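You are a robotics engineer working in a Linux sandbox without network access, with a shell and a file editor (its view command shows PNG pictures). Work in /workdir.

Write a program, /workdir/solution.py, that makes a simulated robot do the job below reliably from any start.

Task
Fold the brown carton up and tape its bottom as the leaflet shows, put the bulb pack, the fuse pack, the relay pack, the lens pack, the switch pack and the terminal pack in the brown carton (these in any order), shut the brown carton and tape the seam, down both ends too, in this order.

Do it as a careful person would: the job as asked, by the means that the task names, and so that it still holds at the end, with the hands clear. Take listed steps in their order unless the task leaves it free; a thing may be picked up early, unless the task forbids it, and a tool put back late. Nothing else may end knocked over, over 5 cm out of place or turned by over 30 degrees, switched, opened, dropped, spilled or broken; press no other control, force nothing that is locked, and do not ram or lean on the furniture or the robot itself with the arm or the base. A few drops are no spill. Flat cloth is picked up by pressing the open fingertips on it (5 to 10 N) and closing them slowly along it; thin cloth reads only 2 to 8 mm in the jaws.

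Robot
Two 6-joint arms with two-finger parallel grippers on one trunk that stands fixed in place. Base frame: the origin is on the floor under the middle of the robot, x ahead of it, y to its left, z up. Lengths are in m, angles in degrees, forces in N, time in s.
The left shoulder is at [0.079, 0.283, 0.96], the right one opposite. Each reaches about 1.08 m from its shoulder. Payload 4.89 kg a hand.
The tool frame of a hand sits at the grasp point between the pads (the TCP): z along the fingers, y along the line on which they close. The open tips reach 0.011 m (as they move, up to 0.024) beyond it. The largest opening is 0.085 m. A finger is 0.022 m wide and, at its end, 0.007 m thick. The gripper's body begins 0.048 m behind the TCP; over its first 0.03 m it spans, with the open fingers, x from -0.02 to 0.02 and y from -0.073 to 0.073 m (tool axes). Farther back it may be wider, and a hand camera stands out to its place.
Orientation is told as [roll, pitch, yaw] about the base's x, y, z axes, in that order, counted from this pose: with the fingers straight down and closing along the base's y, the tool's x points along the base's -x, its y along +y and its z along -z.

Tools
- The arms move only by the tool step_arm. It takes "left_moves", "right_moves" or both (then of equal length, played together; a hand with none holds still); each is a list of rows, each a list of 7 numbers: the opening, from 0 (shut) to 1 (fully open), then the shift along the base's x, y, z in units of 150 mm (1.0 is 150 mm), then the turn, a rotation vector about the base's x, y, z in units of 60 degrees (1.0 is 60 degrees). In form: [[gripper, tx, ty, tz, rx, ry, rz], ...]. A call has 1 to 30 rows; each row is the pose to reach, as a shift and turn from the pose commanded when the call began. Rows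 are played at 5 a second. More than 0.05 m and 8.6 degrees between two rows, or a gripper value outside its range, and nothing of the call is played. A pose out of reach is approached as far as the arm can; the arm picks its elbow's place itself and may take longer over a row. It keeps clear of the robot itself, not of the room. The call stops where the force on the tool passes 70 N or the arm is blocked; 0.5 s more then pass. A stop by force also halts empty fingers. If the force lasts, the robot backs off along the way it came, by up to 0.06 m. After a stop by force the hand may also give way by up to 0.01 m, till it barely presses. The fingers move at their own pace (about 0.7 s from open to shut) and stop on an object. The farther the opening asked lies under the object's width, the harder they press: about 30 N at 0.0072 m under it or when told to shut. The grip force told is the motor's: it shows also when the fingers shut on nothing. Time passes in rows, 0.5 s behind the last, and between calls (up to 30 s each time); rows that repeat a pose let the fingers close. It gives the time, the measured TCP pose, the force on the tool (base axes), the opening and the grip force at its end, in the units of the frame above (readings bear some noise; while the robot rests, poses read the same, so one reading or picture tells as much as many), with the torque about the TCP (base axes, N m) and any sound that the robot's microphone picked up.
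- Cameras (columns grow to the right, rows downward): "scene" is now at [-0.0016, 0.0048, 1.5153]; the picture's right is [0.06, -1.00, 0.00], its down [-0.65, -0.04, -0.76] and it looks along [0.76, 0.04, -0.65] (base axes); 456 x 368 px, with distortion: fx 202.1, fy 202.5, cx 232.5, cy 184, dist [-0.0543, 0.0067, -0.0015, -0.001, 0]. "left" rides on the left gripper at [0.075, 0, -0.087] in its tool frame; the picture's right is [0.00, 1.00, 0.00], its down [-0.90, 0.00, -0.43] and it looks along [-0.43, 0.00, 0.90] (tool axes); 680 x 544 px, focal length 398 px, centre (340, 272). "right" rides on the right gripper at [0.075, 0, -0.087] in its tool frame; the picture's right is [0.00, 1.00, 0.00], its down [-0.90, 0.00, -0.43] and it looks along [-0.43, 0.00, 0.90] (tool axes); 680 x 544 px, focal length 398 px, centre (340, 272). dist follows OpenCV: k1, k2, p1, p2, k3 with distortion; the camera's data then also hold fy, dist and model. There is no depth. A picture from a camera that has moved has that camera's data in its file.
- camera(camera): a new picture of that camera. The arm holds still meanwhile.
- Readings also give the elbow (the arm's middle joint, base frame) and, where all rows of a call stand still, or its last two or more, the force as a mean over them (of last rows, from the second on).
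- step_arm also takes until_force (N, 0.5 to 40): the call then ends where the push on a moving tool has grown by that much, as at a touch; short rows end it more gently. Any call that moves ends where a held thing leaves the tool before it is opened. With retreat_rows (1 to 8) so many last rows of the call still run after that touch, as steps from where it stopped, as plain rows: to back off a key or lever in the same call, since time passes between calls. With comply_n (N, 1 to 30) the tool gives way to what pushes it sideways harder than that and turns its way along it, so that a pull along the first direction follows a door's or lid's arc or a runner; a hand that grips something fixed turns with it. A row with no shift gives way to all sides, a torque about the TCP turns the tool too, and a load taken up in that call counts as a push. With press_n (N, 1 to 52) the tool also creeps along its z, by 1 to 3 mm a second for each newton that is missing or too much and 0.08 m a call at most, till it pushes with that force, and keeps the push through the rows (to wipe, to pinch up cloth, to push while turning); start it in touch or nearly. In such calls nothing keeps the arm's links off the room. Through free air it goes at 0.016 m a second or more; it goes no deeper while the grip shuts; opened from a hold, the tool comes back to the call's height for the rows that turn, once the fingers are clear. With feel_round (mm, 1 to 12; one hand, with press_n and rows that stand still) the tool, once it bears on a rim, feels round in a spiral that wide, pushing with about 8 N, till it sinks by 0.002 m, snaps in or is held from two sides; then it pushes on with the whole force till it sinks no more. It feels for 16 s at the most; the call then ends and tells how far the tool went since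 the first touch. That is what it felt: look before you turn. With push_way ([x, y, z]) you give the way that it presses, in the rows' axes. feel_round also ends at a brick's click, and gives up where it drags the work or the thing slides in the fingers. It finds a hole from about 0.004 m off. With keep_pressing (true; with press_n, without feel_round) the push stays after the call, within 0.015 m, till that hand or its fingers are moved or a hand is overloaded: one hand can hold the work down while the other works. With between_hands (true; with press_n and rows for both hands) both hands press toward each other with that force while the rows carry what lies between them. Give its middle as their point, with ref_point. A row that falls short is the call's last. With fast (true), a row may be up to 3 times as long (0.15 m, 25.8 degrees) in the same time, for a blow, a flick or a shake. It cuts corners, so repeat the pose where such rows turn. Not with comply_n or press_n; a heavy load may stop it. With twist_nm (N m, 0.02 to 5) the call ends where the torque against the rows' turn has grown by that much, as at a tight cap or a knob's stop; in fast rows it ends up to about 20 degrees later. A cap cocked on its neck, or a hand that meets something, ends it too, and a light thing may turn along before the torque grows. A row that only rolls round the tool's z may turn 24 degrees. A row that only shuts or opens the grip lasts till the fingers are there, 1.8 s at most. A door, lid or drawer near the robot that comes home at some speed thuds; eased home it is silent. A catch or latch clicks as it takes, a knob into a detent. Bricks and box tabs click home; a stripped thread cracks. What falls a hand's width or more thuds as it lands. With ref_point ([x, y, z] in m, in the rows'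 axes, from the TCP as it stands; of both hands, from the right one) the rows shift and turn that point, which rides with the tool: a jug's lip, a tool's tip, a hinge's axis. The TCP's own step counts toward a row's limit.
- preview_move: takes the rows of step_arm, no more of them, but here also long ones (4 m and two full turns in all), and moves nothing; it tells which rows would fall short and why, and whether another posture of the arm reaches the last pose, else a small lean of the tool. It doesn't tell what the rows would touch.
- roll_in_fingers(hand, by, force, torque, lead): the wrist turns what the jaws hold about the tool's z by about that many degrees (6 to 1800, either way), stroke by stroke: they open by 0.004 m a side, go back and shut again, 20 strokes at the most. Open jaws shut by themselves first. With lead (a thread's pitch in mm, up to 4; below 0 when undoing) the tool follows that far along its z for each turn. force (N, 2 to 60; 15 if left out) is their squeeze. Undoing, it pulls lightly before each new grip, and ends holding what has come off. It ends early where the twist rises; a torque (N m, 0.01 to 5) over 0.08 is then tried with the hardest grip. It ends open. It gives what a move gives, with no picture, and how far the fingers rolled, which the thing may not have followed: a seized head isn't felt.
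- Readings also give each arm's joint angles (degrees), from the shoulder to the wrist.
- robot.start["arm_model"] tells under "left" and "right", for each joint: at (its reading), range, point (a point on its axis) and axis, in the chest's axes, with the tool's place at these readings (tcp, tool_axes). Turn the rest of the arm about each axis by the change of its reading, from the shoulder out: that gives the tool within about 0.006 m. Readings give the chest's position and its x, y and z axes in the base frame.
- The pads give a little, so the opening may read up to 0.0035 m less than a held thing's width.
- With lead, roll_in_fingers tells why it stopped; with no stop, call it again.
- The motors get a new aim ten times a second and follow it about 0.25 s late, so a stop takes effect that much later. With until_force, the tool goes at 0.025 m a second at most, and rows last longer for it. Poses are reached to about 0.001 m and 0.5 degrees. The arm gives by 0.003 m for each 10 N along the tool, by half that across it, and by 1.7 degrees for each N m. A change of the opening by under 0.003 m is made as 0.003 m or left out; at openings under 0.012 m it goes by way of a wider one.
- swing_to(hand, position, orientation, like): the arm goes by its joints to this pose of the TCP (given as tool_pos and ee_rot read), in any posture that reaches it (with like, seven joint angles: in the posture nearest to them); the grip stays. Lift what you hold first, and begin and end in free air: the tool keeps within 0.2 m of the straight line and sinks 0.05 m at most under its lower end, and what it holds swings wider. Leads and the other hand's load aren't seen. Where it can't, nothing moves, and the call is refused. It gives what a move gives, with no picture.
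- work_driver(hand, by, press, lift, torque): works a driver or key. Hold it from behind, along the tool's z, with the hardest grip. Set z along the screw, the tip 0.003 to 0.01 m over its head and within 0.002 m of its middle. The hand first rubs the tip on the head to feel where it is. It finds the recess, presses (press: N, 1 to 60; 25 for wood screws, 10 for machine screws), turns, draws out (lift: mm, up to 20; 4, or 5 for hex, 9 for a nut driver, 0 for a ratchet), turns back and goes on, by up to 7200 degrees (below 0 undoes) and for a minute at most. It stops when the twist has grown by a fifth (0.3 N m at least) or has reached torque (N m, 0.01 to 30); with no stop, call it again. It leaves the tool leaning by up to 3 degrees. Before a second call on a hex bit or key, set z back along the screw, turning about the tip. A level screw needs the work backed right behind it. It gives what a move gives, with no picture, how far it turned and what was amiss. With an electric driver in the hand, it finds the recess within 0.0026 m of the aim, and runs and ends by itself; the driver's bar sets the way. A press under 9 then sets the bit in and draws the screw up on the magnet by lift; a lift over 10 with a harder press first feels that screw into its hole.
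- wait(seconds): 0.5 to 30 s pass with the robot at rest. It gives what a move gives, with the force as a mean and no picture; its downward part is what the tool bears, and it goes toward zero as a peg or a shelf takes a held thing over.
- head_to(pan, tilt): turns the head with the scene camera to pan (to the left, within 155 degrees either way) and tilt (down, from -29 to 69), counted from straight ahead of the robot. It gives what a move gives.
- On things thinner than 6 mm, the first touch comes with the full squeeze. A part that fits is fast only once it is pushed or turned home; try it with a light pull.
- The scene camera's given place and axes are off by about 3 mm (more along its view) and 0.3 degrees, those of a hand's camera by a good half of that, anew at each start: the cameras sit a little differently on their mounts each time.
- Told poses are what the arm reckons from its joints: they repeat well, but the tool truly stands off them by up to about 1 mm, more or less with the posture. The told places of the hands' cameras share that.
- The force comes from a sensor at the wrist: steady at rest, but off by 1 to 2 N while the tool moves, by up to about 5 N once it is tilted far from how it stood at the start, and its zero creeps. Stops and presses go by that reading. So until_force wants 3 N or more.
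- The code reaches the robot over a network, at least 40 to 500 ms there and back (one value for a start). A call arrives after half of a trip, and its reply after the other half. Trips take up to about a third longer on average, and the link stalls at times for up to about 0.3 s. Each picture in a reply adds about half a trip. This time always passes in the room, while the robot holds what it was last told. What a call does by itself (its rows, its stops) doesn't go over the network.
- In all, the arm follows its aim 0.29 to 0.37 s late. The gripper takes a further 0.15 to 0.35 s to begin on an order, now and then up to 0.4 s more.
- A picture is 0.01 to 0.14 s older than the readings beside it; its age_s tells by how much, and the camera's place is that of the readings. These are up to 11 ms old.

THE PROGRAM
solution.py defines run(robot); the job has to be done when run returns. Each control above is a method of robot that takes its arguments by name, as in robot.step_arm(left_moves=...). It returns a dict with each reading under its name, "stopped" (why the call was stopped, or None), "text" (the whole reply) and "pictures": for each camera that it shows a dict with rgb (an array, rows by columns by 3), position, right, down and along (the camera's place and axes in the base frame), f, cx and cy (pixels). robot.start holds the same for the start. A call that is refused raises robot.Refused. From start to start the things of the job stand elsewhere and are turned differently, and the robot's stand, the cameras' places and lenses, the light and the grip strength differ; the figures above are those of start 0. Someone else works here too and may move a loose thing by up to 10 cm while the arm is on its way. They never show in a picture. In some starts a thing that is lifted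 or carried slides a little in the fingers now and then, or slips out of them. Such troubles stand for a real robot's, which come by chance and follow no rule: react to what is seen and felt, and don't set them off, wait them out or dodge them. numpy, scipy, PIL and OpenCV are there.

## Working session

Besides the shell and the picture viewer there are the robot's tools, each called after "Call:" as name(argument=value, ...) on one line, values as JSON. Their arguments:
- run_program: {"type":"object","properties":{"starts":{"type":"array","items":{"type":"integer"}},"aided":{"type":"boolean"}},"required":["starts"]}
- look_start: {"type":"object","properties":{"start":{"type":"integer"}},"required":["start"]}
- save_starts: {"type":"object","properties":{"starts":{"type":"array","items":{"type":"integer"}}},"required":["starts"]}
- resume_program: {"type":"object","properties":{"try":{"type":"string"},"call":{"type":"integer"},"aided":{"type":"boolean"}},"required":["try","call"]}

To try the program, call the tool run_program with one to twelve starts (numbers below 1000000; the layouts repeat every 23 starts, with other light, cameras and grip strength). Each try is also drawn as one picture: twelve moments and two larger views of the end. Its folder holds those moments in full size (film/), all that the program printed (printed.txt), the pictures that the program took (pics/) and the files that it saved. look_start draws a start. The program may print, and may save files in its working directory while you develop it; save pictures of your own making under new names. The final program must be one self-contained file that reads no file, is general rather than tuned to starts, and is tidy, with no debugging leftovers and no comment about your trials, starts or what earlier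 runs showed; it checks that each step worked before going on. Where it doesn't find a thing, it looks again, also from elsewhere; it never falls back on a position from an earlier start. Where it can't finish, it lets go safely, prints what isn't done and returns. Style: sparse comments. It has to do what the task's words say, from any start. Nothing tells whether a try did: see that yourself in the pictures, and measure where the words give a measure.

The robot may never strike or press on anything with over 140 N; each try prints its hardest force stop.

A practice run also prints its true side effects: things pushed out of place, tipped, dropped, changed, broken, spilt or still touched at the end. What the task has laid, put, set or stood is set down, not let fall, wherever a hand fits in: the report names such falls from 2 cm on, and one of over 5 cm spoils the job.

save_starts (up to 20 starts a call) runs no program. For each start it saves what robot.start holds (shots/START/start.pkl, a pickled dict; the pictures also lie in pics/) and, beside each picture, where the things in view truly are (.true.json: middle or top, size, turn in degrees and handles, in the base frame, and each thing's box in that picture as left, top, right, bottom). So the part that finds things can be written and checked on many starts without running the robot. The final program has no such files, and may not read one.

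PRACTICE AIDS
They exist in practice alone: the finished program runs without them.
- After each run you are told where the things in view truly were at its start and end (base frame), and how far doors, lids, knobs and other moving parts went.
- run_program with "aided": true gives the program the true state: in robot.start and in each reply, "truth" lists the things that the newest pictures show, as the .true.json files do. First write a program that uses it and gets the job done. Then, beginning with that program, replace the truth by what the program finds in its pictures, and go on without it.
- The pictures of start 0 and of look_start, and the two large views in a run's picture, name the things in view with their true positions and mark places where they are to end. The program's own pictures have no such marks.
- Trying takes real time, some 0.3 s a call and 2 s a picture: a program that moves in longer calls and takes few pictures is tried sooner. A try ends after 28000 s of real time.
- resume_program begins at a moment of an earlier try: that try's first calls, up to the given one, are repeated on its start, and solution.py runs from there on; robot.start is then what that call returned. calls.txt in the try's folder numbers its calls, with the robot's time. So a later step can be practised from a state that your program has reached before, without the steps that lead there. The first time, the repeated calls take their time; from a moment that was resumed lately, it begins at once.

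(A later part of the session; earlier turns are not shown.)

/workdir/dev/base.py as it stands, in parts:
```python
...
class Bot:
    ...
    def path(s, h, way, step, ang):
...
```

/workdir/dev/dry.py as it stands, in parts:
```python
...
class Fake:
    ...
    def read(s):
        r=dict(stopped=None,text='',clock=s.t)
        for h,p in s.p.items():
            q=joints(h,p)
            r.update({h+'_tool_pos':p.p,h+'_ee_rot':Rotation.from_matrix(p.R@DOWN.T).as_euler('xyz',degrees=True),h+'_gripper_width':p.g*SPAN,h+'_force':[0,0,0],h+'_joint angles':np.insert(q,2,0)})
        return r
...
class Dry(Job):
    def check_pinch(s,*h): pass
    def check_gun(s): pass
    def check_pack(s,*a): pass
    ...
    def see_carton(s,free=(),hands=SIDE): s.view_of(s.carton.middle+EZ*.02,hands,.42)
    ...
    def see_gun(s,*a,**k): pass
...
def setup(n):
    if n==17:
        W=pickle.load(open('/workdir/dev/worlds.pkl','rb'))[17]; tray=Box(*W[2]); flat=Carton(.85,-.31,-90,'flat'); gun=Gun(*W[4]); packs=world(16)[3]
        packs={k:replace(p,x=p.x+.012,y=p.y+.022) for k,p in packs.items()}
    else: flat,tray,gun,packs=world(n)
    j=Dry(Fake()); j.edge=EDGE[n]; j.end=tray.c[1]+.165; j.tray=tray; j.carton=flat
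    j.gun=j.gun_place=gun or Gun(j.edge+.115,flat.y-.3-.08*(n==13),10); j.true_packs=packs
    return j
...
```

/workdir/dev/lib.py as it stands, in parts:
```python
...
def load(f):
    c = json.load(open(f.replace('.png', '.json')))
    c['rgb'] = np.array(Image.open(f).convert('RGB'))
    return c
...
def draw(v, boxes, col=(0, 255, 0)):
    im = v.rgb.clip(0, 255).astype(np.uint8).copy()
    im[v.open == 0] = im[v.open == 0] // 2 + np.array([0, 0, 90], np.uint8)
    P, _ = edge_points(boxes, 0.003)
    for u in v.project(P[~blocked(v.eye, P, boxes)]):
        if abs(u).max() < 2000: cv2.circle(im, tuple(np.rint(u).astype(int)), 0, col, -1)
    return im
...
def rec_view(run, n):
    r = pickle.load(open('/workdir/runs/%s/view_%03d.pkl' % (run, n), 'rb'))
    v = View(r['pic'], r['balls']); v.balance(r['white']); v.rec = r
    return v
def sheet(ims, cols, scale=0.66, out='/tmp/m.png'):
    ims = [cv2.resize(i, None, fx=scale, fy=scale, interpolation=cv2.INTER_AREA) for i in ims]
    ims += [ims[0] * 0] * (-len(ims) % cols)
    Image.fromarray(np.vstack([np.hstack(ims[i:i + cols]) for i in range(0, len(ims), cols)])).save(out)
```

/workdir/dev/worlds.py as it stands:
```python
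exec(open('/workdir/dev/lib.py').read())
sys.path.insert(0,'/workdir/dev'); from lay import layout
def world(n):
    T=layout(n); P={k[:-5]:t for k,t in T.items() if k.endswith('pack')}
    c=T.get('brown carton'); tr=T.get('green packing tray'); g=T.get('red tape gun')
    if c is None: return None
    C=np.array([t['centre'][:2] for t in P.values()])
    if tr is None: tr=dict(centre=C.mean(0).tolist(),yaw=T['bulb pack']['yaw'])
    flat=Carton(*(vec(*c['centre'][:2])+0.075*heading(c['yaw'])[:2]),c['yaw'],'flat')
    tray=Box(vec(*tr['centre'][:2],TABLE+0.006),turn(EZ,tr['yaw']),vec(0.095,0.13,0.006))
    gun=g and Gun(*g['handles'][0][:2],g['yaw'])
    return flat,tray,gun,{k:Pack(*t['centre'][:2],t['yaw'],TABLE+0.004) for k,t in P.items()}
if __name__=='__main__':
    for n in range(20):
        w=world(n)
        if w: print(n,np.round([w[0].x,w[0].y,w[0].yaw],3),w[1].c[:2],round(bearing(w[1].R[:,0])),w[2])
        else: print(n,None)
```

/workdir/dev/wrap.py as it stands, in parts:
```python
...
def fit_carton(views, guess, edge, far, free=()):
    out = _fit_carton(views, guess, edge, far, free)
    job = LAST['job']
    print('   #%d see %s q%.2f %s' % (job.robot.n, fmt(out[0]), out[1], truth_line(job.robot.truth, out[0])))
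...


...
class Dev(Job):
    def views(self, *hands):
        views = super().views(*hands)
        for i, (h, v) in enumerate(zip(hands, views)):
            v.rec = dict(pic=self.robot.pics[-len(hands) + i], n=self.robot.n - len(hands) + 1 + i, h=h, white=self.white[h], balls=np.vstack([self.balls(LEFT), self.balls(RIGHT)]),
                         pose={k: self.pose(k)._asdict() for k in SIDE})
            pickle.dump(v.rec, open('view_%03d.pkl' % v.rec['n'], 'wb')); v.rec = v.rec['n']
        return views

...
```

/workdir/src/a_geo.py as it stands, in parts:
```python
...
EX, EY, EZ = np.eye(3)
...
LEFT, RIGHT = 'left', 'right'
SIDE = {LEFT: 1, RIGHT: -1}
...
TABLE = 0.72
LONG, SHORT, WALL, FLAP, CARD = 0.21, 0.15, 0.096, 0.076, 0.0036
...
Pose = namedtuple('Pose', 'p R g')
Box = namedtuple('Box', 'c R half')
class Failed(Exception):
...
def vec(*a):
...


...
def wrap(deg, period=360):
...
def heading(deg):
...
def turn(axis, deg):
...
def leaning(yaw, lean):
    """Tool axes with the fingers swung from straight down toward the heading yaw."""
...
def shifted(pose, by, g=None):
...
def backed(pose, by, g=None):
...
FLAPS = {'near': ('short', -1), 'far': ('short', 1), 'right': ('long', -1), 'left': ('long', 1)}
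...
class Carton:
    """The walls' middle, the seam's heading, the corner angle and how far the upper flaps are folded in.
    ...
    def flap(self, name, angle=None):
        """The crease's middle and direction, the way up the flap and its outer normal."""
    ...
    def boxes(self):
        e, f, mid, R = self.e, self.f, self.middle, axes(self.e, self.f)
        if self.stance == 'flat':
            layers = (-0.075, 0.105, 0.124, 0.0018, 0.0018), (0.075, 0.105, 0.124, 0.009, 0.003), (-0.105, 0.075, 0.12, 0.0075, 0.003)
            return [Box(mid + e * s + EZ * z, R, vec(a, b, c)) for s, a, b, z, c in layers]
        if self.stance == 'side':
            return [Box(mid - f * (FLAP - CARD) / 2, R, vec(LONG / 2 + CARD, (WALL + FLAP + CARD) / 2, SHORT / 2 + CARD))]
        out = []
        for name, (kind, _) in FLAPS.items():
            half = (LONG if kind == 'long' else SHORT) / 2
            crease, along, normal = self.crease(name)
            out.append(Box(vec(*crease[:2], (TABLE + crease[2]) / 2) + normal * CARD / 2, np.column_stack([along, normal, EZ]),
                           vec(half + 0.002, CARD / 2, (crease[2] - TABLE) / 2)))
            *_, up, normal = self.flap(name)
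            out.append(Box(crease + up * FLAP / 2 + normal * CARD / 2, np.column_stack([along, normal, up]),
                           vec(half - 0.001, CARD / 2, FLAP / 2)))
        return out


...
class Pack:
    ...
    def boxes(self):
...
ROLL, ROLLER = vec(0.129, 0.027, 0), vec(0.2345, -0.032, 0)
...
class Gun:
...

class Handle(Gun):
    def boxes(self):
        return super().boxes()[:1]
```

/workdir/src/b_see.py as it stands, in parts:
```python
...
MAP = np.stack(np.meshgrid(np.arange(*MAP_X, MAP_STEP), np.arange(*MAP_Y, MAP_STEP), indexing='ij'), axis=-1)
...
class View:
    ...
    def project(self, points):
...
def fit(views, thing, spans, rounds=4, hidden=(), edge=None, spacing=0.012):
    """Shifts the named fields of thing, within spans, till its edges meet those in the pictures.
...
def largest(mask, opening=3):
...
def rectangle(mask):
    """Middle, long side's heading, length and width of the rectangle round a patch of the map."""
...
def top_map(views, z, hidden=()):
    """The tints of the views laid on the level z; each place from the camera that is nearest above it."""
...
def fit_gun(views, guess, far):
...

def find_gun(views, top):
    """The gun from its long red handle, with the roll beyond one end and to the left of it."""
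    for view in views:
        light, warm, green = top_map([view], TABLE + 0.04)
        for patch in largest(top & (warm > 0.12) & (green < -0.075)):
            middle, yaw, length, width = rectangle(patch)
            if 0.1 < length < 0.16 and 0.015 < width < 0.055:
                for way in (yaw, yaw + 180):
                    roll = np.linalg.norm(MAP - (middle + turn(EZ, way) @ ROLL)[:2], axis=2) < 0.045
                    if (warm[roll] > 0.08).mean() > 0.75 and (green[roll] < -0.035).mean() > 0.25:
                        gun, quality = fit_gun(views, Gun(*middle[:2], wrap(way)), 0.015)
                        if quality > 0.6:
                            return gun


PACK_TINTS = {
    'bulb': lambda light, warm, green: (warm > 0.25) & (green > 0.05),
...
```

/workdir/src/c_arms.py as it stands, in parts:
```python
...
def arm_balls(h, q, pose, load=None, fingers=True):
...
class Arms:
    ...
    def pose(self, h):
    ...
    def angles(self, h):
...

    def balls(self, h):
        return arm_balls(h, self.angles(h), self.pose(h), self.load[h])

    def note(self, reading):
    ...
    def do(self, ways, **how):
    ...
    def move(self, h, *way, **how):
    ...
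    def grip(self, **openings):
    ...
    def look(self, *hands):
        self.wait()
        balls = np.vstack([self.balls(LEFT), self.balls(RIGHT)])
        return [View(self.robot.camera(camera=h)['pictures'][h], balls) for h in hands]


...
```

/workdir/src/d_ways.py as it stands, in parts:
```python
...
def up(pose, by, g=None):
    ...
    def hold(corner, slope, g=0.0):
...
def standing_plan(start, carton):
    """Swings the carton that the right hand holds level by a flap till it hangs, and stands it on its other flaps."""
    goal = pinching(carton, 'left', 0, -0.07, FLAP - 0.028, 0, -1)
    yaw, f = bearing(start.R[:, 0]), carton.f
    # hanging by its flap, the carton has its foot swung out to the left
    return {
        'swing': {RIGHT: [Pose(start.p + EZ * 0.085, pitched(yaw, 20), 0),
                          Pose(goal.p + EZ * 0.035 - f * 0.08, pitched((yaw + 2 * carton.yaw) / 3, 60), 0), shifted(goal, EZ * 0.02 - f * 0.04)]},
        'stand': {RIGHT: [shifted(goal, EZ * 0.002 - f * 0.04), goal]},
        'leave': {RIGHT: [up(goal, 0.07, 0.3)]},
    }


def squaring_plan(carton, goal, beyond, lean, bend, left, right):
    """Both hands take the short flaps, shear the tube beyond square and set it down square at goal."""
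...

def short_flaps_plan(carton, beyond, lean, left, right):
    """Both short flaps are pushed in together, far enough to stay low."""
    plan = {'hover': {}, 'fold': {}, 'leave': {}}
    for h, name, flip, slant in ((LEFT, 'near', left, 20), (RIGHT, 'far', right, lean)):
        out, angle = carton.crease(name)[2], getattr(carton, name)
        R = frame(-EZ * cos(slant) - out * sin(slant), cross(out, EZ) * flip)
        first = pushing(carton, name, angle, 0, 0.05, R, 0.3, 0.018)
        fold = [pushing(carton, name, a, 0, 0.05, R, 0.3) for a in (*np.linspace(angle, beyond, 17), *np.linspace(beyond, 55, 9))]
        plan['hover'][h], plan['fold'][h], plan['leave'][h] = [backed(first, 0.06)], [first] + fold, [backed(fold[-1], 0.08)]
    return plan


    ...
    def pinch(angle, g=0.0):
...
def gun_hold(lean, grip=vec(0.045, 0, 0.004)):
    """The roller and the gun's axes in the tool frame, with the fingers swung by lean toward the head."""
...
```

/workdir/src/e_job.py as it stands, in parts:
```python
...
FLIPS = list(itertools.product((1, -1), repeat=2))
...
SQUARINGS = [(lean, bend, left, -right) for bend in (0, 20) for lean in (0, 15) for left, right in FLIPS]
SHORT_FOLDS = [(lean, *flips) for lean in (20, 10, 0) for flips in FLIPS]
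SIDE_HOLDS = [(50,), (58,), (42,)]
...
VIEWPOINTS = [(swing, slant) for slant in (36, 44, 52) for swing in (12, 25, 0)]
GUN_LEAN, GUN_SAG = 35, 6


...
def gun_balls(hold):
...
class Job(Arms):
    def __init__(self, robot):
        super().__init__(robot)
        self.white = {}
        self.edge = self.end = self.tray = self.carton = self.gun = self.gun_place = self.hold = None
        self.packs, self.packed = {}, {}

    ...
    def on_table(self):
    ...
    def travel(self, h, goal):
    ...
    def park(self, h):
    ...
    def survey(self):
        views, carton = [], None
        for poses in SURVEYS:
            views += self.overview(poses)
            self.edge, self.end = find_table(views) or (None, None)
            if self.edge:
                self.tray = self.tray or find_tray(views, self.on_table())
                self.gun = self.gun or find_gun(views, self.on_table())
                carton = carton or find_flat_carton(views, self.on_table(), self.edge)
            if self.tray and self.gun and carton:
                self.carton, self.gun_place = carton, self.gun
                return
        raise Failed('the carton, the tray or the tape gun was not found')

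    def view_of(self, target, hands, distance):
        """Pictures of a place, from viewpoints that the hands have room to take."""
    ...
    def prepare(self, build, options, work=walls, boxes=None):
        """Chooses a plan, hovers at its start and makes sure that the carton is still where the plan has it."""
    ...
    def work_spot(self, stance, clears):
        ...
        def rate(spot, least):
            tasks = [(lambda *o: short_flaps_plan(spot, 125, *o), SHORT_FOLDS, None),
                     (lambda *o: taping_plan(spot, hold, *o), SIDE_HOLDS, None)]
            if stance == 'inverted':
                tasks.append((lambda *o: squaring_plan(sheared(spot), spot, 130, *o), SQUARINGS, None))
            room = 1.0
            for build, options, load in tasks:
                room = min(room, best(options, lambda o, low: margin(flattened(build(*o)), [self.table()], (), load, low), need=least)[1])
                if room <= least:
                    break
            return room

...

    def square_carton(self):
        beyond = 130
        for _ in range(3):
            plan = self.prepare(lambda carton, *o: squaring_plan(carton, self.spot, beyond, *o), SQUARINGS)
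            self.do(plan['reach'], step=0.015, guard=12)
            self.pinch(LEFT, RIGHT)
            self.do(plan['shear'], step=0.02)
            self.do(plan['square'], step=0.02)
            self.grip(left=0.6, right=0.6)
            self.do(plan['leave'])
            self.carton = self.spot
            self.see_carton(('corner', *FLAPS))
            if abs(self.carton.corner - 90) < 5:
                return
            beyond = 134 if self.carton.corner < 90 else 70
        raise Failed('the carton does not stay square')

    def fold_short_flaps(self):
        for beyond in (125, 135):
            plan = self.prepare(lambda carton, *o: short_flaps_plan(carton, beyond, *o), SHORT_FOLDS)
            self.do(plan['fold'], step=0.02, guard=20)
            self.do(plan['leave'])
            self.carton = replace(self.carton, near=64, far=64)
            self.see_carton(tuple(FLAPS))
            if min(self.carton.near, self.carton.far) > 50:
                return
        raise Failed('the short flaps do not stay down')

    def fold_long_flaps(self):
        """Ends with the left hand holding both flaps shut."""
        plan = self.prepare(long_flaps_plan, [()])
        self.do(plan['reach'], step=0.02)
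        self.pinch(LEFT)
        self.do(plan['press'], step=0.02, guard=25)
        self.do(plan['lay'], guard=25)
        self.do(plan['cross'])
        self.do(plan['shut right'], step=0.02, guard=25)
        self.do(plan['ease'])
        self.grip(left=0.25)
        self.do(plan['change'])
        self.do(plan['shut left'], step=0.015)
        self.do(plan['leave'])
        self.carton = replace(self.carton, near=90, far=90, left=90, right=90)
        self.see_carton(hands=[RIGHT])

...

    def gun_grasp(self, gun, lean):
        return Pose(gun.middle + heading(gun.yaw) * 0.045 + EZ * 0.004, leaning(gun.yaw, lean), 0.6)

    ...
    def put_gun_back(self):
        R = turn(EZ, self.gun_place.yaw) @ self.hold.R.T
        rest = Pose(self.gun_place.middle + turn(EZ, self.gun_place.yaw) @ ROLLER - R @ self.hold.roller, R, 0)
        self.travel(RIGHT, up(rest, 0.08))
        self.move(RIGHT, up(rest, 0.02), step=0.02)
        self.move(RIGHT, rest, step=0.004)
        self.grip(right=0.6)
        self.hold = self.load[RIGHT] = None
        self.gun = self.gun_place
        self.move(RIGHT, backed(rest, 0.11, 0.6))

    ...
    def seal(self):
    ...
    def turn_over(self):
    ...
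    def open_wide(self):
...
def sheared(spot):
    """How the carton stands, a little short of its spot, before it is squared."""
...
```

Call:
resume_program(try="034_start0", call=30, aided=true)

```text
start 0: the program ran to its end; ended at 233 s after 65 calls; force stops 0; side effects: post carton back bottom is still touched; post carton front bottom is still touched; post gun is still touched; picture: runs/035_start0/film.png
truly, at the start (base frame, m): brown carton middle [0.843, -0.094, 0.722], turned -97.0 degrees; bulb pack middle [0.807, 0.234, 0.742], turned -99.0 degrees; brown carton inside top [0.802, -0.089, 0.798], turned -97.0 degrees; fuse pack middle [0.79, 0.15, 0.742], turned -104.0 degrees; relay pack middle [0.885, 0.219, 0.742], turned -100.0 degrees; lens pack middle [0.869, 0.135, 0.742], turned -97.0 degrees; switch pack middle [0.964, 0.204, 0.742], turned -103.0 degrees; terminal pack middle [0.947, 0.12, 0.742], turned -101.0 degrees; brown carton back bottom flap middle [0.74, -0.232, 0.731], turned to 0.0 degrees (shut 90.0, open 0.0); brown carton right bottom flap middle [0.74, -0.263, 0.724], turned to -0.0 degrees (shut 90.0, open 0.0); brown carton front bottom flap middle [0.758, -0.083, 0.722], turned to 0.0 degrees (shut 90.0, open 0.0); brown carton left bottom flap middle [0.765, -0.054, 0.728], turned to 0.0 degrees (shut 90.0, open 0.0); brown carton back wall middle [0.826, -0.242, 0.731], turned to 178.0 degrees (shut 90.0, open 0.0); green packing tray middle [0.877, 0.177, 0.726], turned -101.0 degrees; brown carton left wall middle [0.847, -0.064, 0.728], turned to 2.0 degrees (shut 90.0, open 0.0); brown carton back top flap middle [0.911, -0.253, 0.731], turned to 0.0 degrees (shut 90.0, open 0.0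)
truly, at the end (base frame, m): brown carton middle [0.722, -0.181, 0.844], turned -46.0 degrees; bulb pack middle [0.807, 0.234, 0.742], turned -99.0 degrees; brown carton inside top [0.777, -0.128, 0.886], turned -46.0 degrees; fuse pack middle [0.79, 0.15, 0.742], turned -104.0 degrees; relay pack middle [0.885, 0.219, 0.742], turned -100.0 degrees; lens pack middle [0.869, 0.135, 0.742], turned -97.0 degrees; switch pack middle [0.964, 0.204, 0.742], turned -103.0 degrees; terminal pack middle [0.947, 0.12, 0.742], turned -101.0 degrees; brown carton left bottom flap middle [0.73, -0.08, 0.888], turned to 89.7 degrees (shut 90.0, open 0.0); brown carton front bottom flap middle [0.749, -0.155, 0.892], turned to 90.0 degrees (shut 90.0, open 0.0); brown carton back bottom flap middle [0.807, -0.103, 0.894], turned to 87.7 degrees (shut 90.0, open 0.0); red tape gun middle [0.918, -0.269, 1.062], turned -144.0 degrees; brown carton left wall middle [0.704, -0.052, 0.844], turned to 88.9 degrees (shut 90.0, open 0.0); brown carton back wall middle [0.834, -0.076, 0.844], turned to 91.1 degrees (shut 90.0, open 0.0); brown carton right bottom flap middle [0.826, -0.178, 0.888], turned to 89.7 degrees (shut 90.0, open 0.0); brown carton left top flap middle [0.704, -0.052, 0.761], turned to -0.5 degrees (shut 90.0, open 0.0)
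truly, parts that move: brown carton back bottom flap turns from 90 (shut) to 0 (open) degrees: 0 at the start, -20 to 87.7 on the way, 87.7 at the end; brown carton right bottom flap turns from 90 (shut) to 0 (open) degrees: -0 at the start, -5.4 to 93.5 on the way, 89.7 at the end; brown carton front bottom flap turns from 90 (shut) to 0 (open) degrees: 0 at the start, 0 to 90 on the way, 90 at the end; brown carton left bottom flap turns from 90 (shut) to 0 (open) degrees: 0 at the start, -0.2 to 91.9 on the way, 89.7 at the end; brown carton back wall turns from 90 (shut) to 0 (open) degrees: 178 at the start, 45 to 178 on the way, 91.1 at the end; brown carton left wall turns from 90 (shut) to 0 (open) degrees: 2 at the start, 2 to 135 on the way, 88.9 at the end; brown carton back top flap turns from 90 (shut) to 0 (open) degrees: 0 at the start, 0 to 4.3 on the way, 1.2 at the end; brown carton front top flap turns from 90 (shut) to 0 (open) degrees: 0 at the start, 0 to 5.3 on the way, 5.3 at the end
   #35 stays q0.83
   #39 peek  err e-3.2 f-0.6 yaw0.4 bbf=-0 fbf=1 lbf=-0 lw=30 rbf=1 rtf=-1 l F[-1.4, 1.9, 0.5] w0.0035 r F[1.8, -1.4, 0.3] w0.0035
   #42 peek  err e-10.2 f-40.4 yaw-0.6 bbf=-0 fbf=1 lbf=1 lw=135 rbf=1 rtf=-1 l F[-2.8, -4.3, -0.7] w0.0038 r F[2.6, 4.2, -1.2] w0.0038
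   #45 peek  err e-12.8 f-40.7 yaw0.4 bbf=-0 fbf=1 lbf=-0 lw=90 rbf=0 rtf=-1 l F[-0.9, 0.4, -0.1] w0.0035 r F[1.1, -0.5, -0.2] w0.0035
   #53 see inv(0.7873 -0.1397 -47.5 c87 n0 f1 r0 l1) q0.85 err e2.5 f0.9 yaw0.5 bbf=-0 fbf=1 lbf=-0 ltf=-0 lw=90 rbf=0
== #53 t129 fold_short_flaps inv(0.7873 -0.1397 -47.5 c87 n0 f1 r0 l1)
   #59 stays q0.84
   #66 see inv(0.7753 -0.1269 -46.9 c87 n51 f64 r-1 l1) q0.72 err e-0.3 f1.4 yaw0.1 bbf=-0 fbf=-0 lbf=55 ltf=-0 lw=87 rbf=66
== #66 t165 fold_long_flaps inv(0.7753 -0.1269 -46.9 c87 n51 f64 r-1 l1)
   #71 stays q0.81
   #85 see inv(0.7759 -0.1290 -43.8 c87 n90 f90 r90 l90) q0.78 err e-2.2 f-1.1 yaw2.2 bbf=88 fbf=90 lbf=90 ltf=-0 lw=89 rbf=90
== #85 t212 take_gun inv(0.7759 -0.1290 -43.8 c87 n90 f90 r90 l90)
   gun Gun(x=0.8061818979117769, y=-0.4319756812002374, yaw=-13.443510640614575) Gun(x=0.8149375890690798, y=-0.4330809547291143, yaw=-7.93178190900945) 0.430366575717926
== #92 t227 tape_seam inv(0.7759 -0.1290 -43.8 c87 n90 f90 r90 l90)
   #95 failed l F[2.3, -0.4, 11.0] w0.0694 r F[-2.0, -0.7, -8.0] w0.0221
  File "solution.py", line 1456, in seal
    self.tape_seam()
    ~~~~~~~~~~~~~~^^
  File "solution.py", line 1647, in method
    return getattr(Job, name)(self, *a, **k)
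           ~~~~~~~~~~~~~~~~~~^^^^^^^^^^^^^^^
  File "solution.py", line 1439, in tape_seam
    raise Failed('the roller of the tape gun was not seen')
<run_path>.Failed: the roller of the tape gun was not seen

== #95 t232 end inv(0.7759 -0.1290 -43.8 c87 n90 f90 r90 l90)
```

```bash
cd /workdir; cat runs/035_start0/calls.txt | sed -n 53,96p | cut -c1-110; ls runs/035_start0/view*; cat > /tmp/a.py <<'EOF'
exec(open('/workdir/dev/lib.py').read())
ims=[draw(rec_view('035_start0',n),[Box(vec(0,0,5),np.eye(3),vec(.1,.1,.1))]) for n in (58,59,65,66,85,88,95)  if __import__('os').path.exists('/workdir/runs/035_start0/view_%03d.pkl'%n)]
sheet(ims,3,0.62)
EOF
python3 /tmp/a.py
```

```text
53 129.3 s camera
54 132.2 s step_arm
55 139.0 s step_arm
56 140.5 s step_arm
57 141.7 s wait
58 141.8 s camera
59 142.0 s camera
60 153.5 s step_arm
61 154.7 s step_arm
62 156.7 s step_arm
63 163.5 s step_arm
64 164.6 s wait
65 164.7 s camera
66 165.0 s camera
67 171.8 s step_arm
68 175.8 s step_arm
69 176.9 s wait
70 177.1 s camera
71 177.2 s camera
72 178.8 s step_arm
73 180.8 s step_arm
74 186.0 s step_arm
75 189.1 s step_arm
76 191.5 s step_arm
77 196.8 s step_arm
78 198.5 s step_arm
79 200.3 s step_arm
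80 203.6 s step_arm
81 207.0 s step_arm
82 208.2 s step_arm
83 211.0 s step_arm
84 212.2 s wait
85 212.3 s camera
86 218.5 s step_arm
87 219.7 s wait
88 219.8 s camera
89 221.8 s step_arm
90 223.8 s step_arm
91 225.1 s step_arm
92 226.8 s step_arm
93 231.3 s step_arm
94 232.4 s wait
95 232.5 s camera
runs/035_start0/view_034.pkl
runs/035_start0/view_035.pkl
runs/035_start0/view_039.pkl
runs/035_start0/view_042.pkl
runs/035_start0/view_045.pkl
runs/035_start0/view_052.pkl
runs/035_start0/view_053.pkl
runs/035_start0/view_058.pkl
runs/035_start0/view_059.pkl
runs/035_start0/view_065.pkl
runs/035_start0/view_066.pkl
runs/035_start0/view_070.pkl
runs/035_start0/view_071.pkl
runs/035_start0/view_085.pkl
runs/035_start0/view_088.pkl
runs/035_start0/view_095.pkl
```

View /tmp/m.png

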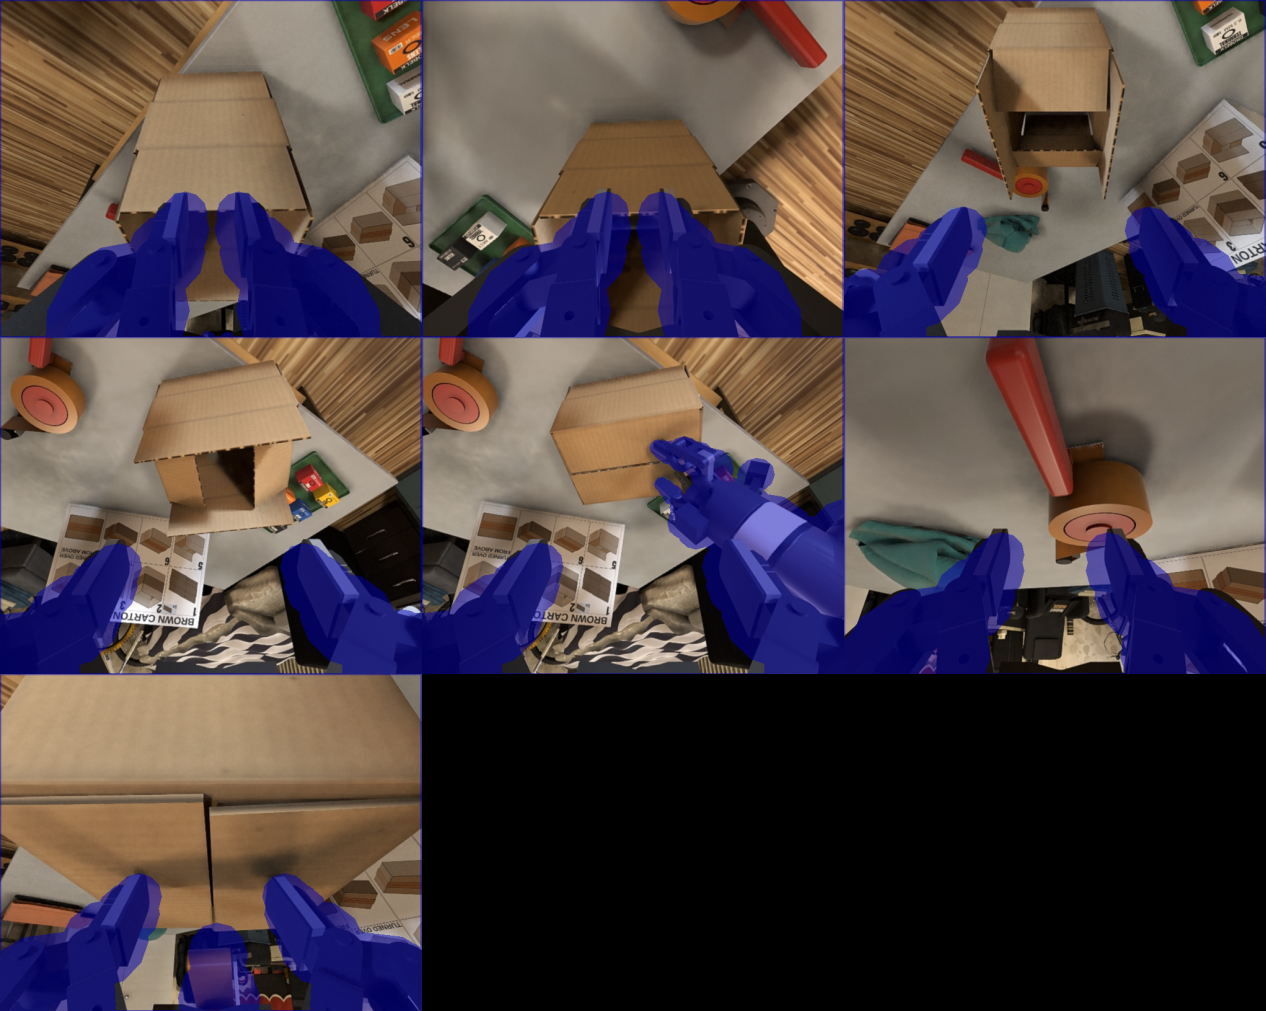

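```bash
cd /workdir; cat > /tmp/a.py <<'EOF'
exec(open('/workdir/dev/lib.py').read())
for n in (58,59):
    v=rec_view('035_start0',n); print(v.rec['h'],{k:(p['p'],p['R'][:,2],p['R'][:,0]) for k,p in v.rec['pose'].items()})
for f in glob.glob('/workdir/shots/0/pics/*.true.json')+glob.glob('/workdir/start0/pics/*.true.json'):
    d=json.load(open(f))
    for t in (d if isinstance(d,list) else d['things']):
        if 'gun' in t['name']: print(f,t)
s=pickle.load(open('/workdir/runs/034_start0/state_005.pkl','rb')); print(s['gun'])
ims=[]
g=Gun(**s['gun'][2])
for r,n in (('034_start0',5),('035_start0',66),('035_start0',88)):
    ims.append(draw(rec_view(r,n),g.boxes()))
sheet(ims,3,0.62)
EOF
python3 /tmp/a.py
```

```text
left {'left': (array([ 0.6773, -0.0161,  1.0178]), array([ 0.217 , -0.2622, -0.9403]), array([-0.6069,  0.7182, -0.3404])), 'right': (array([ 0.8783, -0.2412,  1.0226]), array([ 0.0045,  0.0083, -1.    ]), array([ 0.6374, -0.7705, -0.0035]))}
right {'left': (array([ 0.6773, -0.0161,  1.0178]), array([ 0.217 , -0.2622, -0.9403]), array([-0.6069,  0.7182, -0.3404])), 'right': (array([ 0.8783, -0.2412,  1.0226]), array([ 0.0045,  0.0083, -1.    ]), array([ 0.6374, -0.7705, -0.0035]))}
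('@', 'Gun', {'x': 0.8061818979117769, 'y': -0.4319756812002374, 'yaw': -13.443510640614575})
```

View /tmp/m.png

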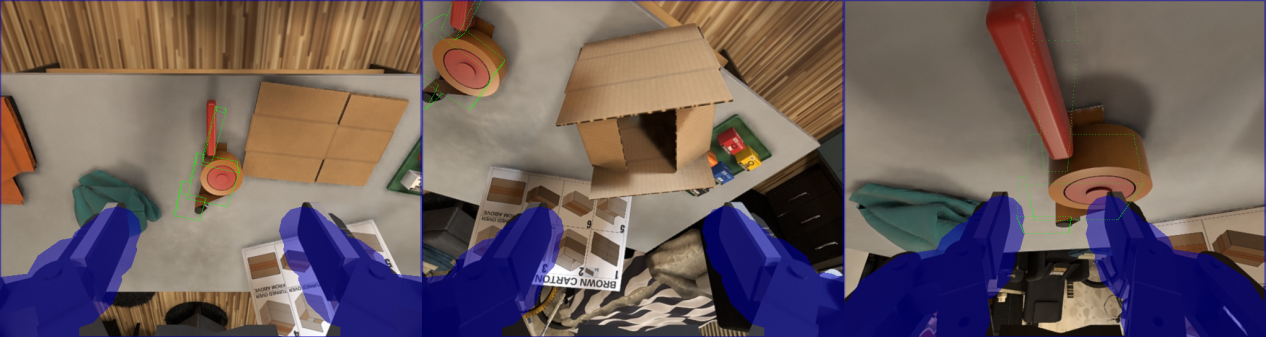

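```bash
cd /workdir; cat > /tmp/a.py <<'EOF'
exec(open('/workdir/dev/lib.py').read())
F=pickle.load(open('/workdir/runs/035_start0/fit_053.pkl','rb'))
c=Carton(**F['out']); V=[rec_view('035_start0',n) for n in F['views']]
for k,t in F['truth'].items():
    if 'carton' in k: print(k,{a:b for a,b in t.items() if a in('centre','size','yaw','pivot','now')})
ims=[]
for v in V:
    im=draw(v,c.boxes()); u=v.project(c.middle).astype(int); x0=np.clip(u[0]-170,0,340); y0=np.clip(u[1]-150,0,200)
    ims.append(cv2.resize(im[y0:y0+330,x0:x0+340],None,fx=1.9,fy=1.9,interpolation=cv2.INTER_CUBIC))
sheet(ims,2,1)
for v in V: print(fit_carton([v],replace(c,corner=90),F['edge'],0.01,('corner',)))
EOF
python3 /tmp/a.py
```

```text
brown carton {'centre': [0.728, -0.19, 0.844], 'size': [0.21, 0.096, 0.004], 'yaw': -48.0}
brown carton inside {'size': [0.198, 0.138], 'yaw': -48.0}
brown carton left bottom flap {'centre': [0.714, -0.059, 0.926], 'pivot': [0.714, -0.059, 0.888], 'now': -0.2}
brown carton front bottom flap {'centre': [0.729, -0.19, 0.93], 'pivot': [0.728, -0.19, 0.892], 'now': 0.9}
brown carton back bottom flap {'centre': [0.842, -0.087, 0.93], 'pivot': [0.842, -0.087, 0.892], 'now': -0.0}
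brown carton right bottom flap {'centre': [0.856, -0.218, 0.926], 'pivot': [0.857, -0.218, 0.888], 'now': 0.4}
brown carton left wall {'centre': [0.714, -0.059, 0.844], 'pivot': [0.771, -0.01, 0.844], 'now': 90.1}
brown carton back wall {'centre': [0.842, -0.087, 0.844], 'pivot': [0.911, -0.166, 0.844], 'now': 89.9}
brown carton right wall {'centre': [0.857, -0.218, 0.844], 'pivot': [0.8, -0.267, 0.844], 'now': 90.1}
brown carton left top flap {'centre': [0.714, -0.059, 0.762], 'pivot': [0.714, -0.059, 0.8], 'now': -0.5}
(Carton(x=0.7890296839807017, y=-0.14218339548134307, yaw=-47.635134328827874, stance='inverted', corner=89.69447892512234, near=0.1940320874153742, far=1.3602066149167626, right=0.431749846355096, left=0.6180586703553116), 0.8740240335464478)
(Carton(x=0.7854030643598157, y=-0.13721501988968293, yaw=-47.39977294188652, stance='inverted', corner=89.79462954571748, near=0.1940320874153742, far=1.3602066149167626, right=0.431749846355096, left=0.6180586703553116), 0.8510796427726746)
```

View /tmp/m.png

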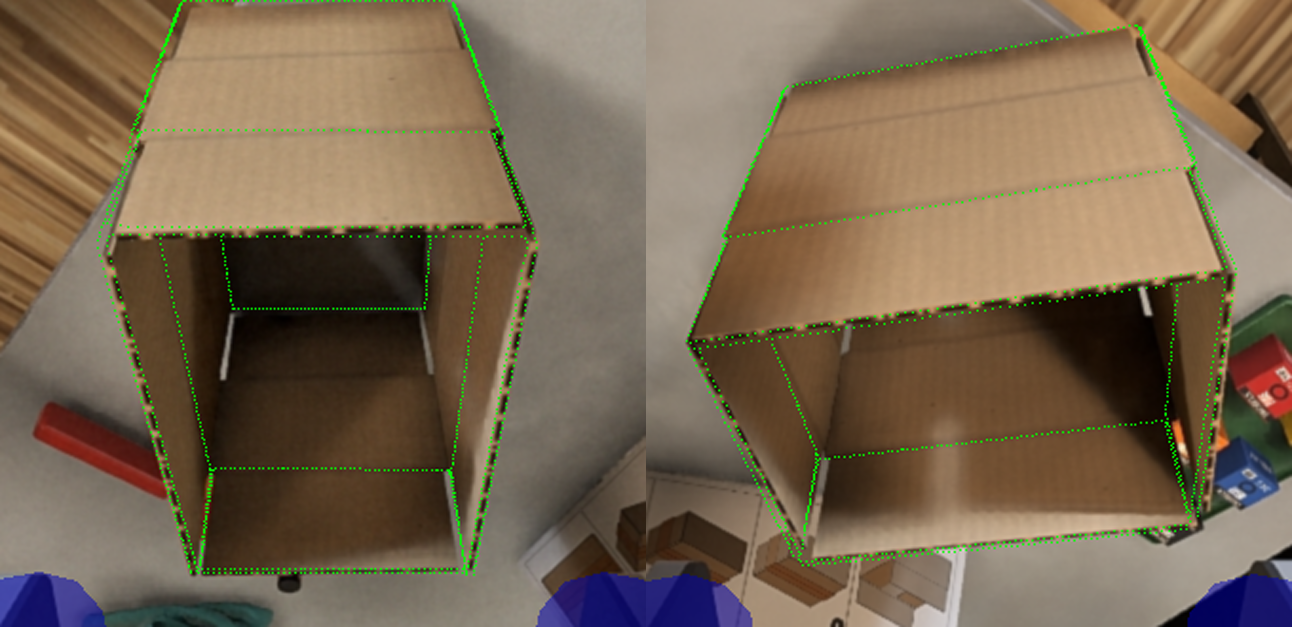

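```bash
cd /workdir; cat > /tmp/a.py <<'EOF'
exec(open('/workdir/dev/lib.py').read())
@dataclass(frozen=True)
class C2(Carton):
    hl: float=0.104
    hs: float=0.074
    fl: float=0.076
    fs: float=0.076
    wl: float=0.107
    ws: float=0.077
    def boxes(self):
        out=[]
        for name,(kind,_) in FLAPS.items():
            L=kind=='long'
            crease, along, normal = self.crease(name)
            out.append(Box(vec(*crease[:2], (TABLE + crease[2]) / 2) + normal * CARD / 2, np.column_stack([along, normal, EZ]), vec(self.wl if L else self.ws, CARD / 2, (crease[2] - TABLE) / 2)))
            *_, up, normal = self.flap(name); F=self.fl if L else self.fs
            out.append(Box(crease + up * F / 2 + normal * CARD / 2, np.column_stack([along, normal, up]), vec(self.hl if L else self.hs, CARD / 2, F / 2)))
        return out
for run,n in (('035_start0',53),('034_start0',80),('034_start0',46),('035_start0',66)):
    F=pickle.load(open('/workdir/runs/%s/fit_%03d.pkl'%(run,n),'rb')); T=F['truth']
    V=[rec_view(run,k) for k in F['views']]
    m=(vec(*T['brown carton left wall']['centre'])+vec(*T['brown carton right wall']['centre']))/2 if 'brown carton right wall' in T else None
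    if m is None: print('no'); continue
    c=C2(**{**F['out'],'x':m[0],'y':m[1],'corner':T['brown carton left wall']['now']})
    for v in V:
        d=c
        for _ in range(2):
            d,q=fit([v],d,dict(x=.003,y=.003,yaw=1),2,edge=F['edge'],spacing=.006)
            d,q=fit([v],d,dict(hl=.004,hs=.004,fl=.003,fs=.003),2,edge=F['edge'],spacing=.006)
        print(n,v.rec['h'],'e%.1f f%.1f'%((d.middle-c.middle)@c.e*1e3,(d.middle-c.middle)@c.f*1e3),'%.4f %.4f %.4f %.4f'%(d.hl,d.hs,d.fl,d.fs),round(q,2))
EOF
python3 /tmp/a.py
```

```text
53 left e5.0 f0.2 0.1040 0.0740 0.0760 0.0760 0.87
53 right e-1.3 f0.8 0.1042 0.0734 0.0747 0.0778 0.86
80 left e5.6 f-0.1 0.1039 0.0737 0.0758 0.0752 0.87
80 right e-0.9 f0.4 0.1038 0.0711 0.0751 0.0775 0.87
46 left e5.3 f-0.8 0.1013 0.0732 0.0760 0.0760 0.89
46 right e-0.2 f0.8 0.1046 0.0715 0.0746 0.0779 0.85
66 left e3.4 f0.8 0.1024 0.0714 0.0779 0.0744 0.79
66 right e-1.2 f1.7 0.1024 0.0663 0.0749 0.0805 0.88
```

```bash
cd /workdir; python3 - <<'EOF'
s=open('src/a_geo.py').read()
s=s.replace("""            out.append(Box(vec(*crease[:2], (TABLE + crease[2]) / 2) + normal * CARD / 2, np.column_stack([along, normal, EZ]),
                           vec(half + 0.002, CARD / 2, (crease[2] - TABLE) / 2)))
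""","""            foot = TABLE + 0.004 * (kind == 'short')
            out.append(Box(vec(*crease[:2], (foot + crease[2]) / 2) + normal * CARD / 2, np.column_stack([along, normal, EZ]),
                           vec(half + 0.002, CARD / 2, (crease[2] - foot) / 2)))
""").replace("vec(half - 0.001, CARD / 2, FLAP / 2)","vec(half - 0.0025, CARD / 2, FLAP / 2)").replace("\n\n\n\nclass Handle","\n\n\nclass Handle")
open('src/a_geo.py','w').write(s)
EOF
cat > /tmp/a.py <<'EOF'
exec(open('/workdir/dev/lib.py').read())
V=[rec_view('034_start0',n) for n in (4,5)]
top=(MAP[...,0]>0.68)&(MAP[...,0]<1.12)&(MAP[...,1]<0.3)
for view in V:
    light, warm, green = top_map([view], TABLE + 0.04)
    for patch in largest(top & (warm > 0.12) & (green < -0.075)):
        r=rectangle(patch); print(view.rec['h'],r)
        if 0.1<r[2]<0.16:
            for far in (0.015,0.03): print('   ',fit_gun(V,Gun(*r[0][:2],r[1]),far), fit_gun([view],Gun(*r[0][:2],r[1]),far))
v=rec_view('035_start0',88)
for far in (0.008,0.015,0.03): print(fit_gun([v],Gun(0.806,-0.432,-13.4),far))
EOF
python3 /tmp/a.py; cat /tmp/t7.py
```

```text
left (array([ 0.932, -0.424,  0.   ]), 0.0, 0.07600003480911255, 0.07600000500679016)
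left (array([ 0.8182, -0.4117,  0.    ]), -22.619918823242188, 0.11399999260902405, 0.0481538400053978)
    (Gun(x=0.8061818979117769, y=-0.4319756812002374, yaw=-13.443510640614575), 0.6046714186668396) (Gun(x=0.7997561519876792, y=-0.40802524864665957, yaw=-22.501592780515104), 0.4533694386482239)
    (Gun(x=0.8034105396510972, y=-0.44012896899649345, yaw=-1.17481004837517), 0.8677083849906921) (Gun(x=0.7993976638804398, y=-0.4078395354455112, yaw=-22.613506011732213), 0.4394882321357727)
left (array([0.7852, 0.1489, 0.    ]), 75.96382904052734, 0.057723481208086014, 0.046566806733608246)
right (array([ 0.925, -0.411,  0.   ]), -90.0, 0.07399998605251312, 0.07399998605251312)
right (array([ 0.793, -0.438,  0.   ]), 0.0, 0.1380000114440918, 0.02399998903274536)
    (Gun(x=0.791821345254556, y=-0.44003042616082944, yaw=-0.9740888894395763), 0.9160283207893372) (Gun(x=0.7888568554395714, y=-0.43938055023740885, yaw=-0.2288137900231325), 0.9152013063430786)
    (Gun(x=0.7913667457830941, y=-0.4395570182636803, yaw=-0.6067806651352632), 0.9231277108192444) (Gun(x=0.7890343008284808, y=-0.439273441012247, yaw=-0.19306006204655368), 0.916776716709137)
(Gun(x=0.814755691157303, y=-0.4331052735288769, yaw=-7.888271268394876), 0.43183690309524536)
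(Gun(x=0.812502172954382, y=-0.43553637059346395, yaw=-3.1394854429782755), 0.4894096255302429)
(Gun(x=0.8124934890721179, y=-0.4356847163638853, yaw=-3.0421463263619484), 0.4961756467819214)
exec(open('/workdir/dev/lib.py').read())
S={n:sorted(glob.glob(f'/workdir/runs/031_start{n}/pics/00[1-9]*.png')) for n in (2,6,9,11,12,13,16,17)}
S['a']=['/workdir/runs/033_start0/pics/'+f for f in('005_left.png','006_right.png')]
S['b']=['/workdir/runs/033_start0/pics/'+f for f in('011_left.png','012_right.png')]
ims=[]
for n,F in S.items():
    V=[view(f) for f in F]
    edge,end=find_table(V)
    top=(MAP[...,0]>edge+0.004)&(MAP[...,0]<edge+0.45)&(MAP[...,1]<end-0.004)
    tray=find_tray(V,top); c=find_flat_carton(V,top,edge); g=find_gun(V,top)
    print(n,'%.3f'%edge,tray and tray.c[:2],c and np.round([c.x,c.y,c.yaw],3),g and np.round([g.x,g.y,g.yaw,fit_gun(V,g,0.003)[1]],3))
    if not c or not tray or not g:
        light,warm,green=top_map(V,TABLE+0.008)
        card = top & (warm > 0.11) & (warm < 0.32) & (np.abs(green) < 0.04)
        for p in largest(cv2.morphologyEx(card.astype(np.uint8), cv2.MORPH_CLOSE, np.ones((3, 3))), 11)[:1]: print('   card',rectangle(p))
        for p in largest(top & (green > 0.06) & (warm > -0.1) & (warm < 0.12))[:2]: print('   tray',rectangle(p))
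```

```bash
cd /workdir; python3 - <<'EOF'
def sub(f,*pairs):
    s=open(f).read()
    for a,b in pairs:
        assert s.count(a)==1,(a,s.count(a))
        s=s.replace(a,b)
    open(f,'w').write(s)
open('/workdir/dev/ed.py','w').write('''def sub(f,*pairs):
    f='/workdir/src/'+{'a':'a_geo','b':'b_see','c':'c_arms','d':'d_ways','e':'e_job','z':'z_run'}.get(f,f)+'.py' if '/' not in f else f
    s=open(f).read()
    for a,b in pairs:
        assert s.count(a)==1,(a,s.count(a))
        s=s.replace(a,b)
    open(f,'w').write(s)
def cut(f,a,b,new):
    f='/workdir/src/'+{'a':'a_geo','b':'b_see','c':'c_arms','d':'d_ways','e':'e_job','z':'z_run'}.get(f,f)+'.py' if '/' not in f else f
    s=open(f).read(); assert s.count(a)==1,(a,s.count(a))
    i=s.index(a); j=s.index(b,i+1) if b else len(s)
    open(f,'w').write(s[:i]+new+s[j:])
''')
exec(open('/workdir/dev/ed.py').read())
cut('b','def find_gun(','PACK_TINTS','''def find_gun(views, top):
    """The gun from its long red handle, with the roll beyond one end and to the left of it."""
    found = [(None, 0.72)]
    for view in views:
        light, warm, green = top_map([view], TABLE + 0.04)
        for patch in largest(top & (warm > 0.12) & (green < -0.075)):
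            middle, yaw, length, width = rectangle(patch)
            if 0.1 < length < 0.16 and 0.015 < width < 0.055:
                for way in (yaw, yaw + 180):
                    roll = np.linalg.norm(MAP - (middle + turn(EZ, way) @ ROLL)[:2], axis=2) < 0.045
                    if (warm[roll] > 0.08).mean() > 0.75 and (green[roll] < -0.035).mean() > 0.25:
                        found.append(fit_gun(views, Gun(*middle[:2], wrap(way)), 0.02))
    return max(found, key=lambda f: f[1])[0]


''')
sub('c',("""    def balls(self, h):
        return arm_balls(h, self.angles(h), self.pose(h), self.load[h])
""","""    def balls(self, h, loaded=True):
        return arm_balls(h, self.angles(h), self.pose(h), self.load[h] if loaded else None)
"""),("balls = np.vstack([self.balls(LEFT), self.balls(RIGHT)])","balls = np.vstack([self.balls(h, loaded=False) for h in SIDE])"))
sub('/workdir/dev/wrap.py',("np.vstack([self.balls(LEFT), self.balls(RIGHT)])","np.vstack([self.balls(k, False) for k in SIDE])"))
sub('d',("def short_flaps_plan(carton, beyond, lean, left, right):","def short_flaps_plan(carton, beyond, leans, left, right):"),
("((LEFT, 'near', left, 20), (RIGHT, 'far', right, lean))","((LEFT, 'near', left, leans[0]), (RIGHT, 'far', right, leans[1]))"),
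("shifted(goal, EZ * 0.02 - f * 0.04)]},","shifted(goal, EZ * 0.02 - f * 0.02)]},"),("shifted(goal, EZ * 0.002 - f * 0.04), goal]","shifted(goal, EZ * 0.002 - f * 0.02), goal]"))
sub('e',("SHORT_FOLDS = [(lean, *flips) for lean in (20, 10, 0) for flips in FLIPS]","SHORT_FOLDS = [(leans, *flips) for leans in ((20, 20), (10, 10), (0, 0), (20, 0)) for flips in FLIPS]"),
("squaring_plan(sheared(spot), spot, 130, *o)","squaring_plan(sheared(spot), spot, OVERSHEAR, *o)"),
("GUN_LEAN, GUN_SAG = 35, 6","GUN_LEAN, GUN_SAG = 35, 6\nOVERSHEAR = 138"))
cut('e','    def square_carton(','    def fold_long_flaps','''    def square_carton(self):
        for _ in range(3):
            plan = self.prepare(lambda carton, *o: squaring_plan(carton, self.spot, OVERSHEAR, *o), SQUARINGS)
            self.do(plan['reach'], step=0.015, guard=12)
            self.pinch(LEFT, RIGHT)
            self.do(plan['shear'], step=0.02)
            self.do(plan['square'], step=0.02)
            self.grip(left=0.6, right=0.6)
            self.do(plan['leave'])
            self.carton = self.spot
            self.see_carton(('corner', *FLAPS))
            if abs(self.carton.corner - 90) < 6:
                self.carton = replace(self.carton, corner=90)
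                return
        raise Failed('the carton does not stay square')

    def fold_short_flaps(self):
        for enough in (57, 50, 45):
            plan = self.prepare(lambda carton, *o: short_flaps_plan(carton, 125, *o), SHORT_FOLDS)
            self.do(plan['fold'], step=0.02, guard=20)
            self.do(plan['leave'])
            self.carton = replace(self.carton, near=62, far=62)
            self.see_carton(tuple(FLAPS))
            if min(self.carton.near, self.carton.far) > enough:
                return
        raise Failed('the short flaps do not stay down')

''')
cut('e','    def gun_grasp(','    def check_gun','''    def see_gun(self):
        for distance in (0.36, 0.5):
            views = self.view_of(self.gun.middle + heading(self.gun.yaw) * 0.04, [RIGHT], distance)
            gun, quality = fit_gun(views, self.gun, 0.008)
            gun = gun if quality > 0.8 else find_gun(views, self.on_table())
            print('   gun', gun, quality)
            if gun:
                self.gun = gun
                return
        raise Failed('the tape gun was not found')

    def take_gun(self):
        for _ in range(3):
            self.see_gun()
            grasp = Pose(self.gun.middle + heading(self.gun.yaw) * 0.045 + EZ * 0.004, leaning(self.gun.yaw, GUN_LEAN), 0.6)
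            self.travel(RIGHT, backed(grasp, 0.12))
            print('   gun', fit_gun(self.views(RIGHT), self.gun, 0.003))
            if True:
                break
        else:
            raise Failed('the tape gun does not stay in place')
        self.move(RIGHT, grasp, step=0.02, guard=12)
        self.grip(right=0.0)
        self.check_gun()
        self.hold = gun_hold(GUN_LEAN + GUN_SAG)
        self.load[RIGHT] = gun_balls(self.hold)
        self.move(RIGHT, up(grasp, 0.01, 0), step=0.005)
        self.move(RIGHT, up(grasp, 0.09, 0), step=0.02)
        self.check_gun()

''')
sub('e',("""        R = turn(EZ, self.gun_place.yaw) @ self.hold.R.T
        rest = Pose(self.gun_place.middle + turn(EZ, self.gun_place.yaw) @ ROLLER - R @ self.hold.roller, R, 0)
""","""        R = turn(EZ, self.gun.yaw) @ self.hold.R.T
        rest = Pose(self.gun.middle + turn(EZ, self.gun.yaw) @ ROLLER - R @ self.hold.roller, R, 0)
"""),("        self.gun = self.gun_place\n",""),("self.carton, self.gun_place = carton, self.gun","self.carton = carton"),("self.gun = self.gun_place = self.hold","self.gun = self.hold"))
EOF
python3 /tmp/t7.py; sed -i 's/j.gun=j.gun_place=/j.gun=/' dev/dry.py
cat > /tmp/s1.py <<'EOF'
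def script(job):
    job.carton = replace(job.carton, corner=90)
    job.gun = Gun(0.7918, -0.44, -1)
    job.seal()
    job.park(RIGHT)
    job.see_carton(('left','right'))
    job.turn_over()
    job.open_wide()
EOF
dev/build /tmp/s1.py 035_start0/state_053.pkl
```

```text
2 0.676 [0.861  0.0085] [  0.854  -0.344 -89.942] [ 0.791 -0.671 11.715  0.884]
6 0.676 [0.8794 0.0062] [  0.841  -0.377 -97.254] [ 0.783 -0.677 17.81   0.874]
9 0.676 [0.9127 0.1671] [  0.841  -0.224 -90.89 ] [ 0.825 -0.517 10.764  0.857]
11 0.584 [0.7088 0.103 ] [  0.732  -0.287 -78.365] [ 0.683 -0.575  8.448  0.891]
12 0.584 [0.7994 0.0672] [  0.717  -0.331 -85.477] [ 0.711 -0.675 18.381  0.906]
13 0.630 [0.8266 0.23  ] [  0.82   -0.134 -44.519] [ 0.738 -0.517 16.611  0.891]
16 0.678 [0.8774 0.0384] [  0.859  -0.307 -97.511] [ 0.794 -0.682 19.656  0.885]
17 0.676 [0.8897 0.0631] [  0.855  -0.292 -90.015] [ 0.791 -0.621 10.575  0.898]
a 0.676 [0.8801 0.1777] [  0.835  -0.168 -96.413] [ 0.791 -0.44  -0.047  0.925]
b 0.678 [0.8803 0.1772] [  0.836  -0.168 -96.981] [ 0.794 -0.44   1.303  0.889]
1686 lines
```

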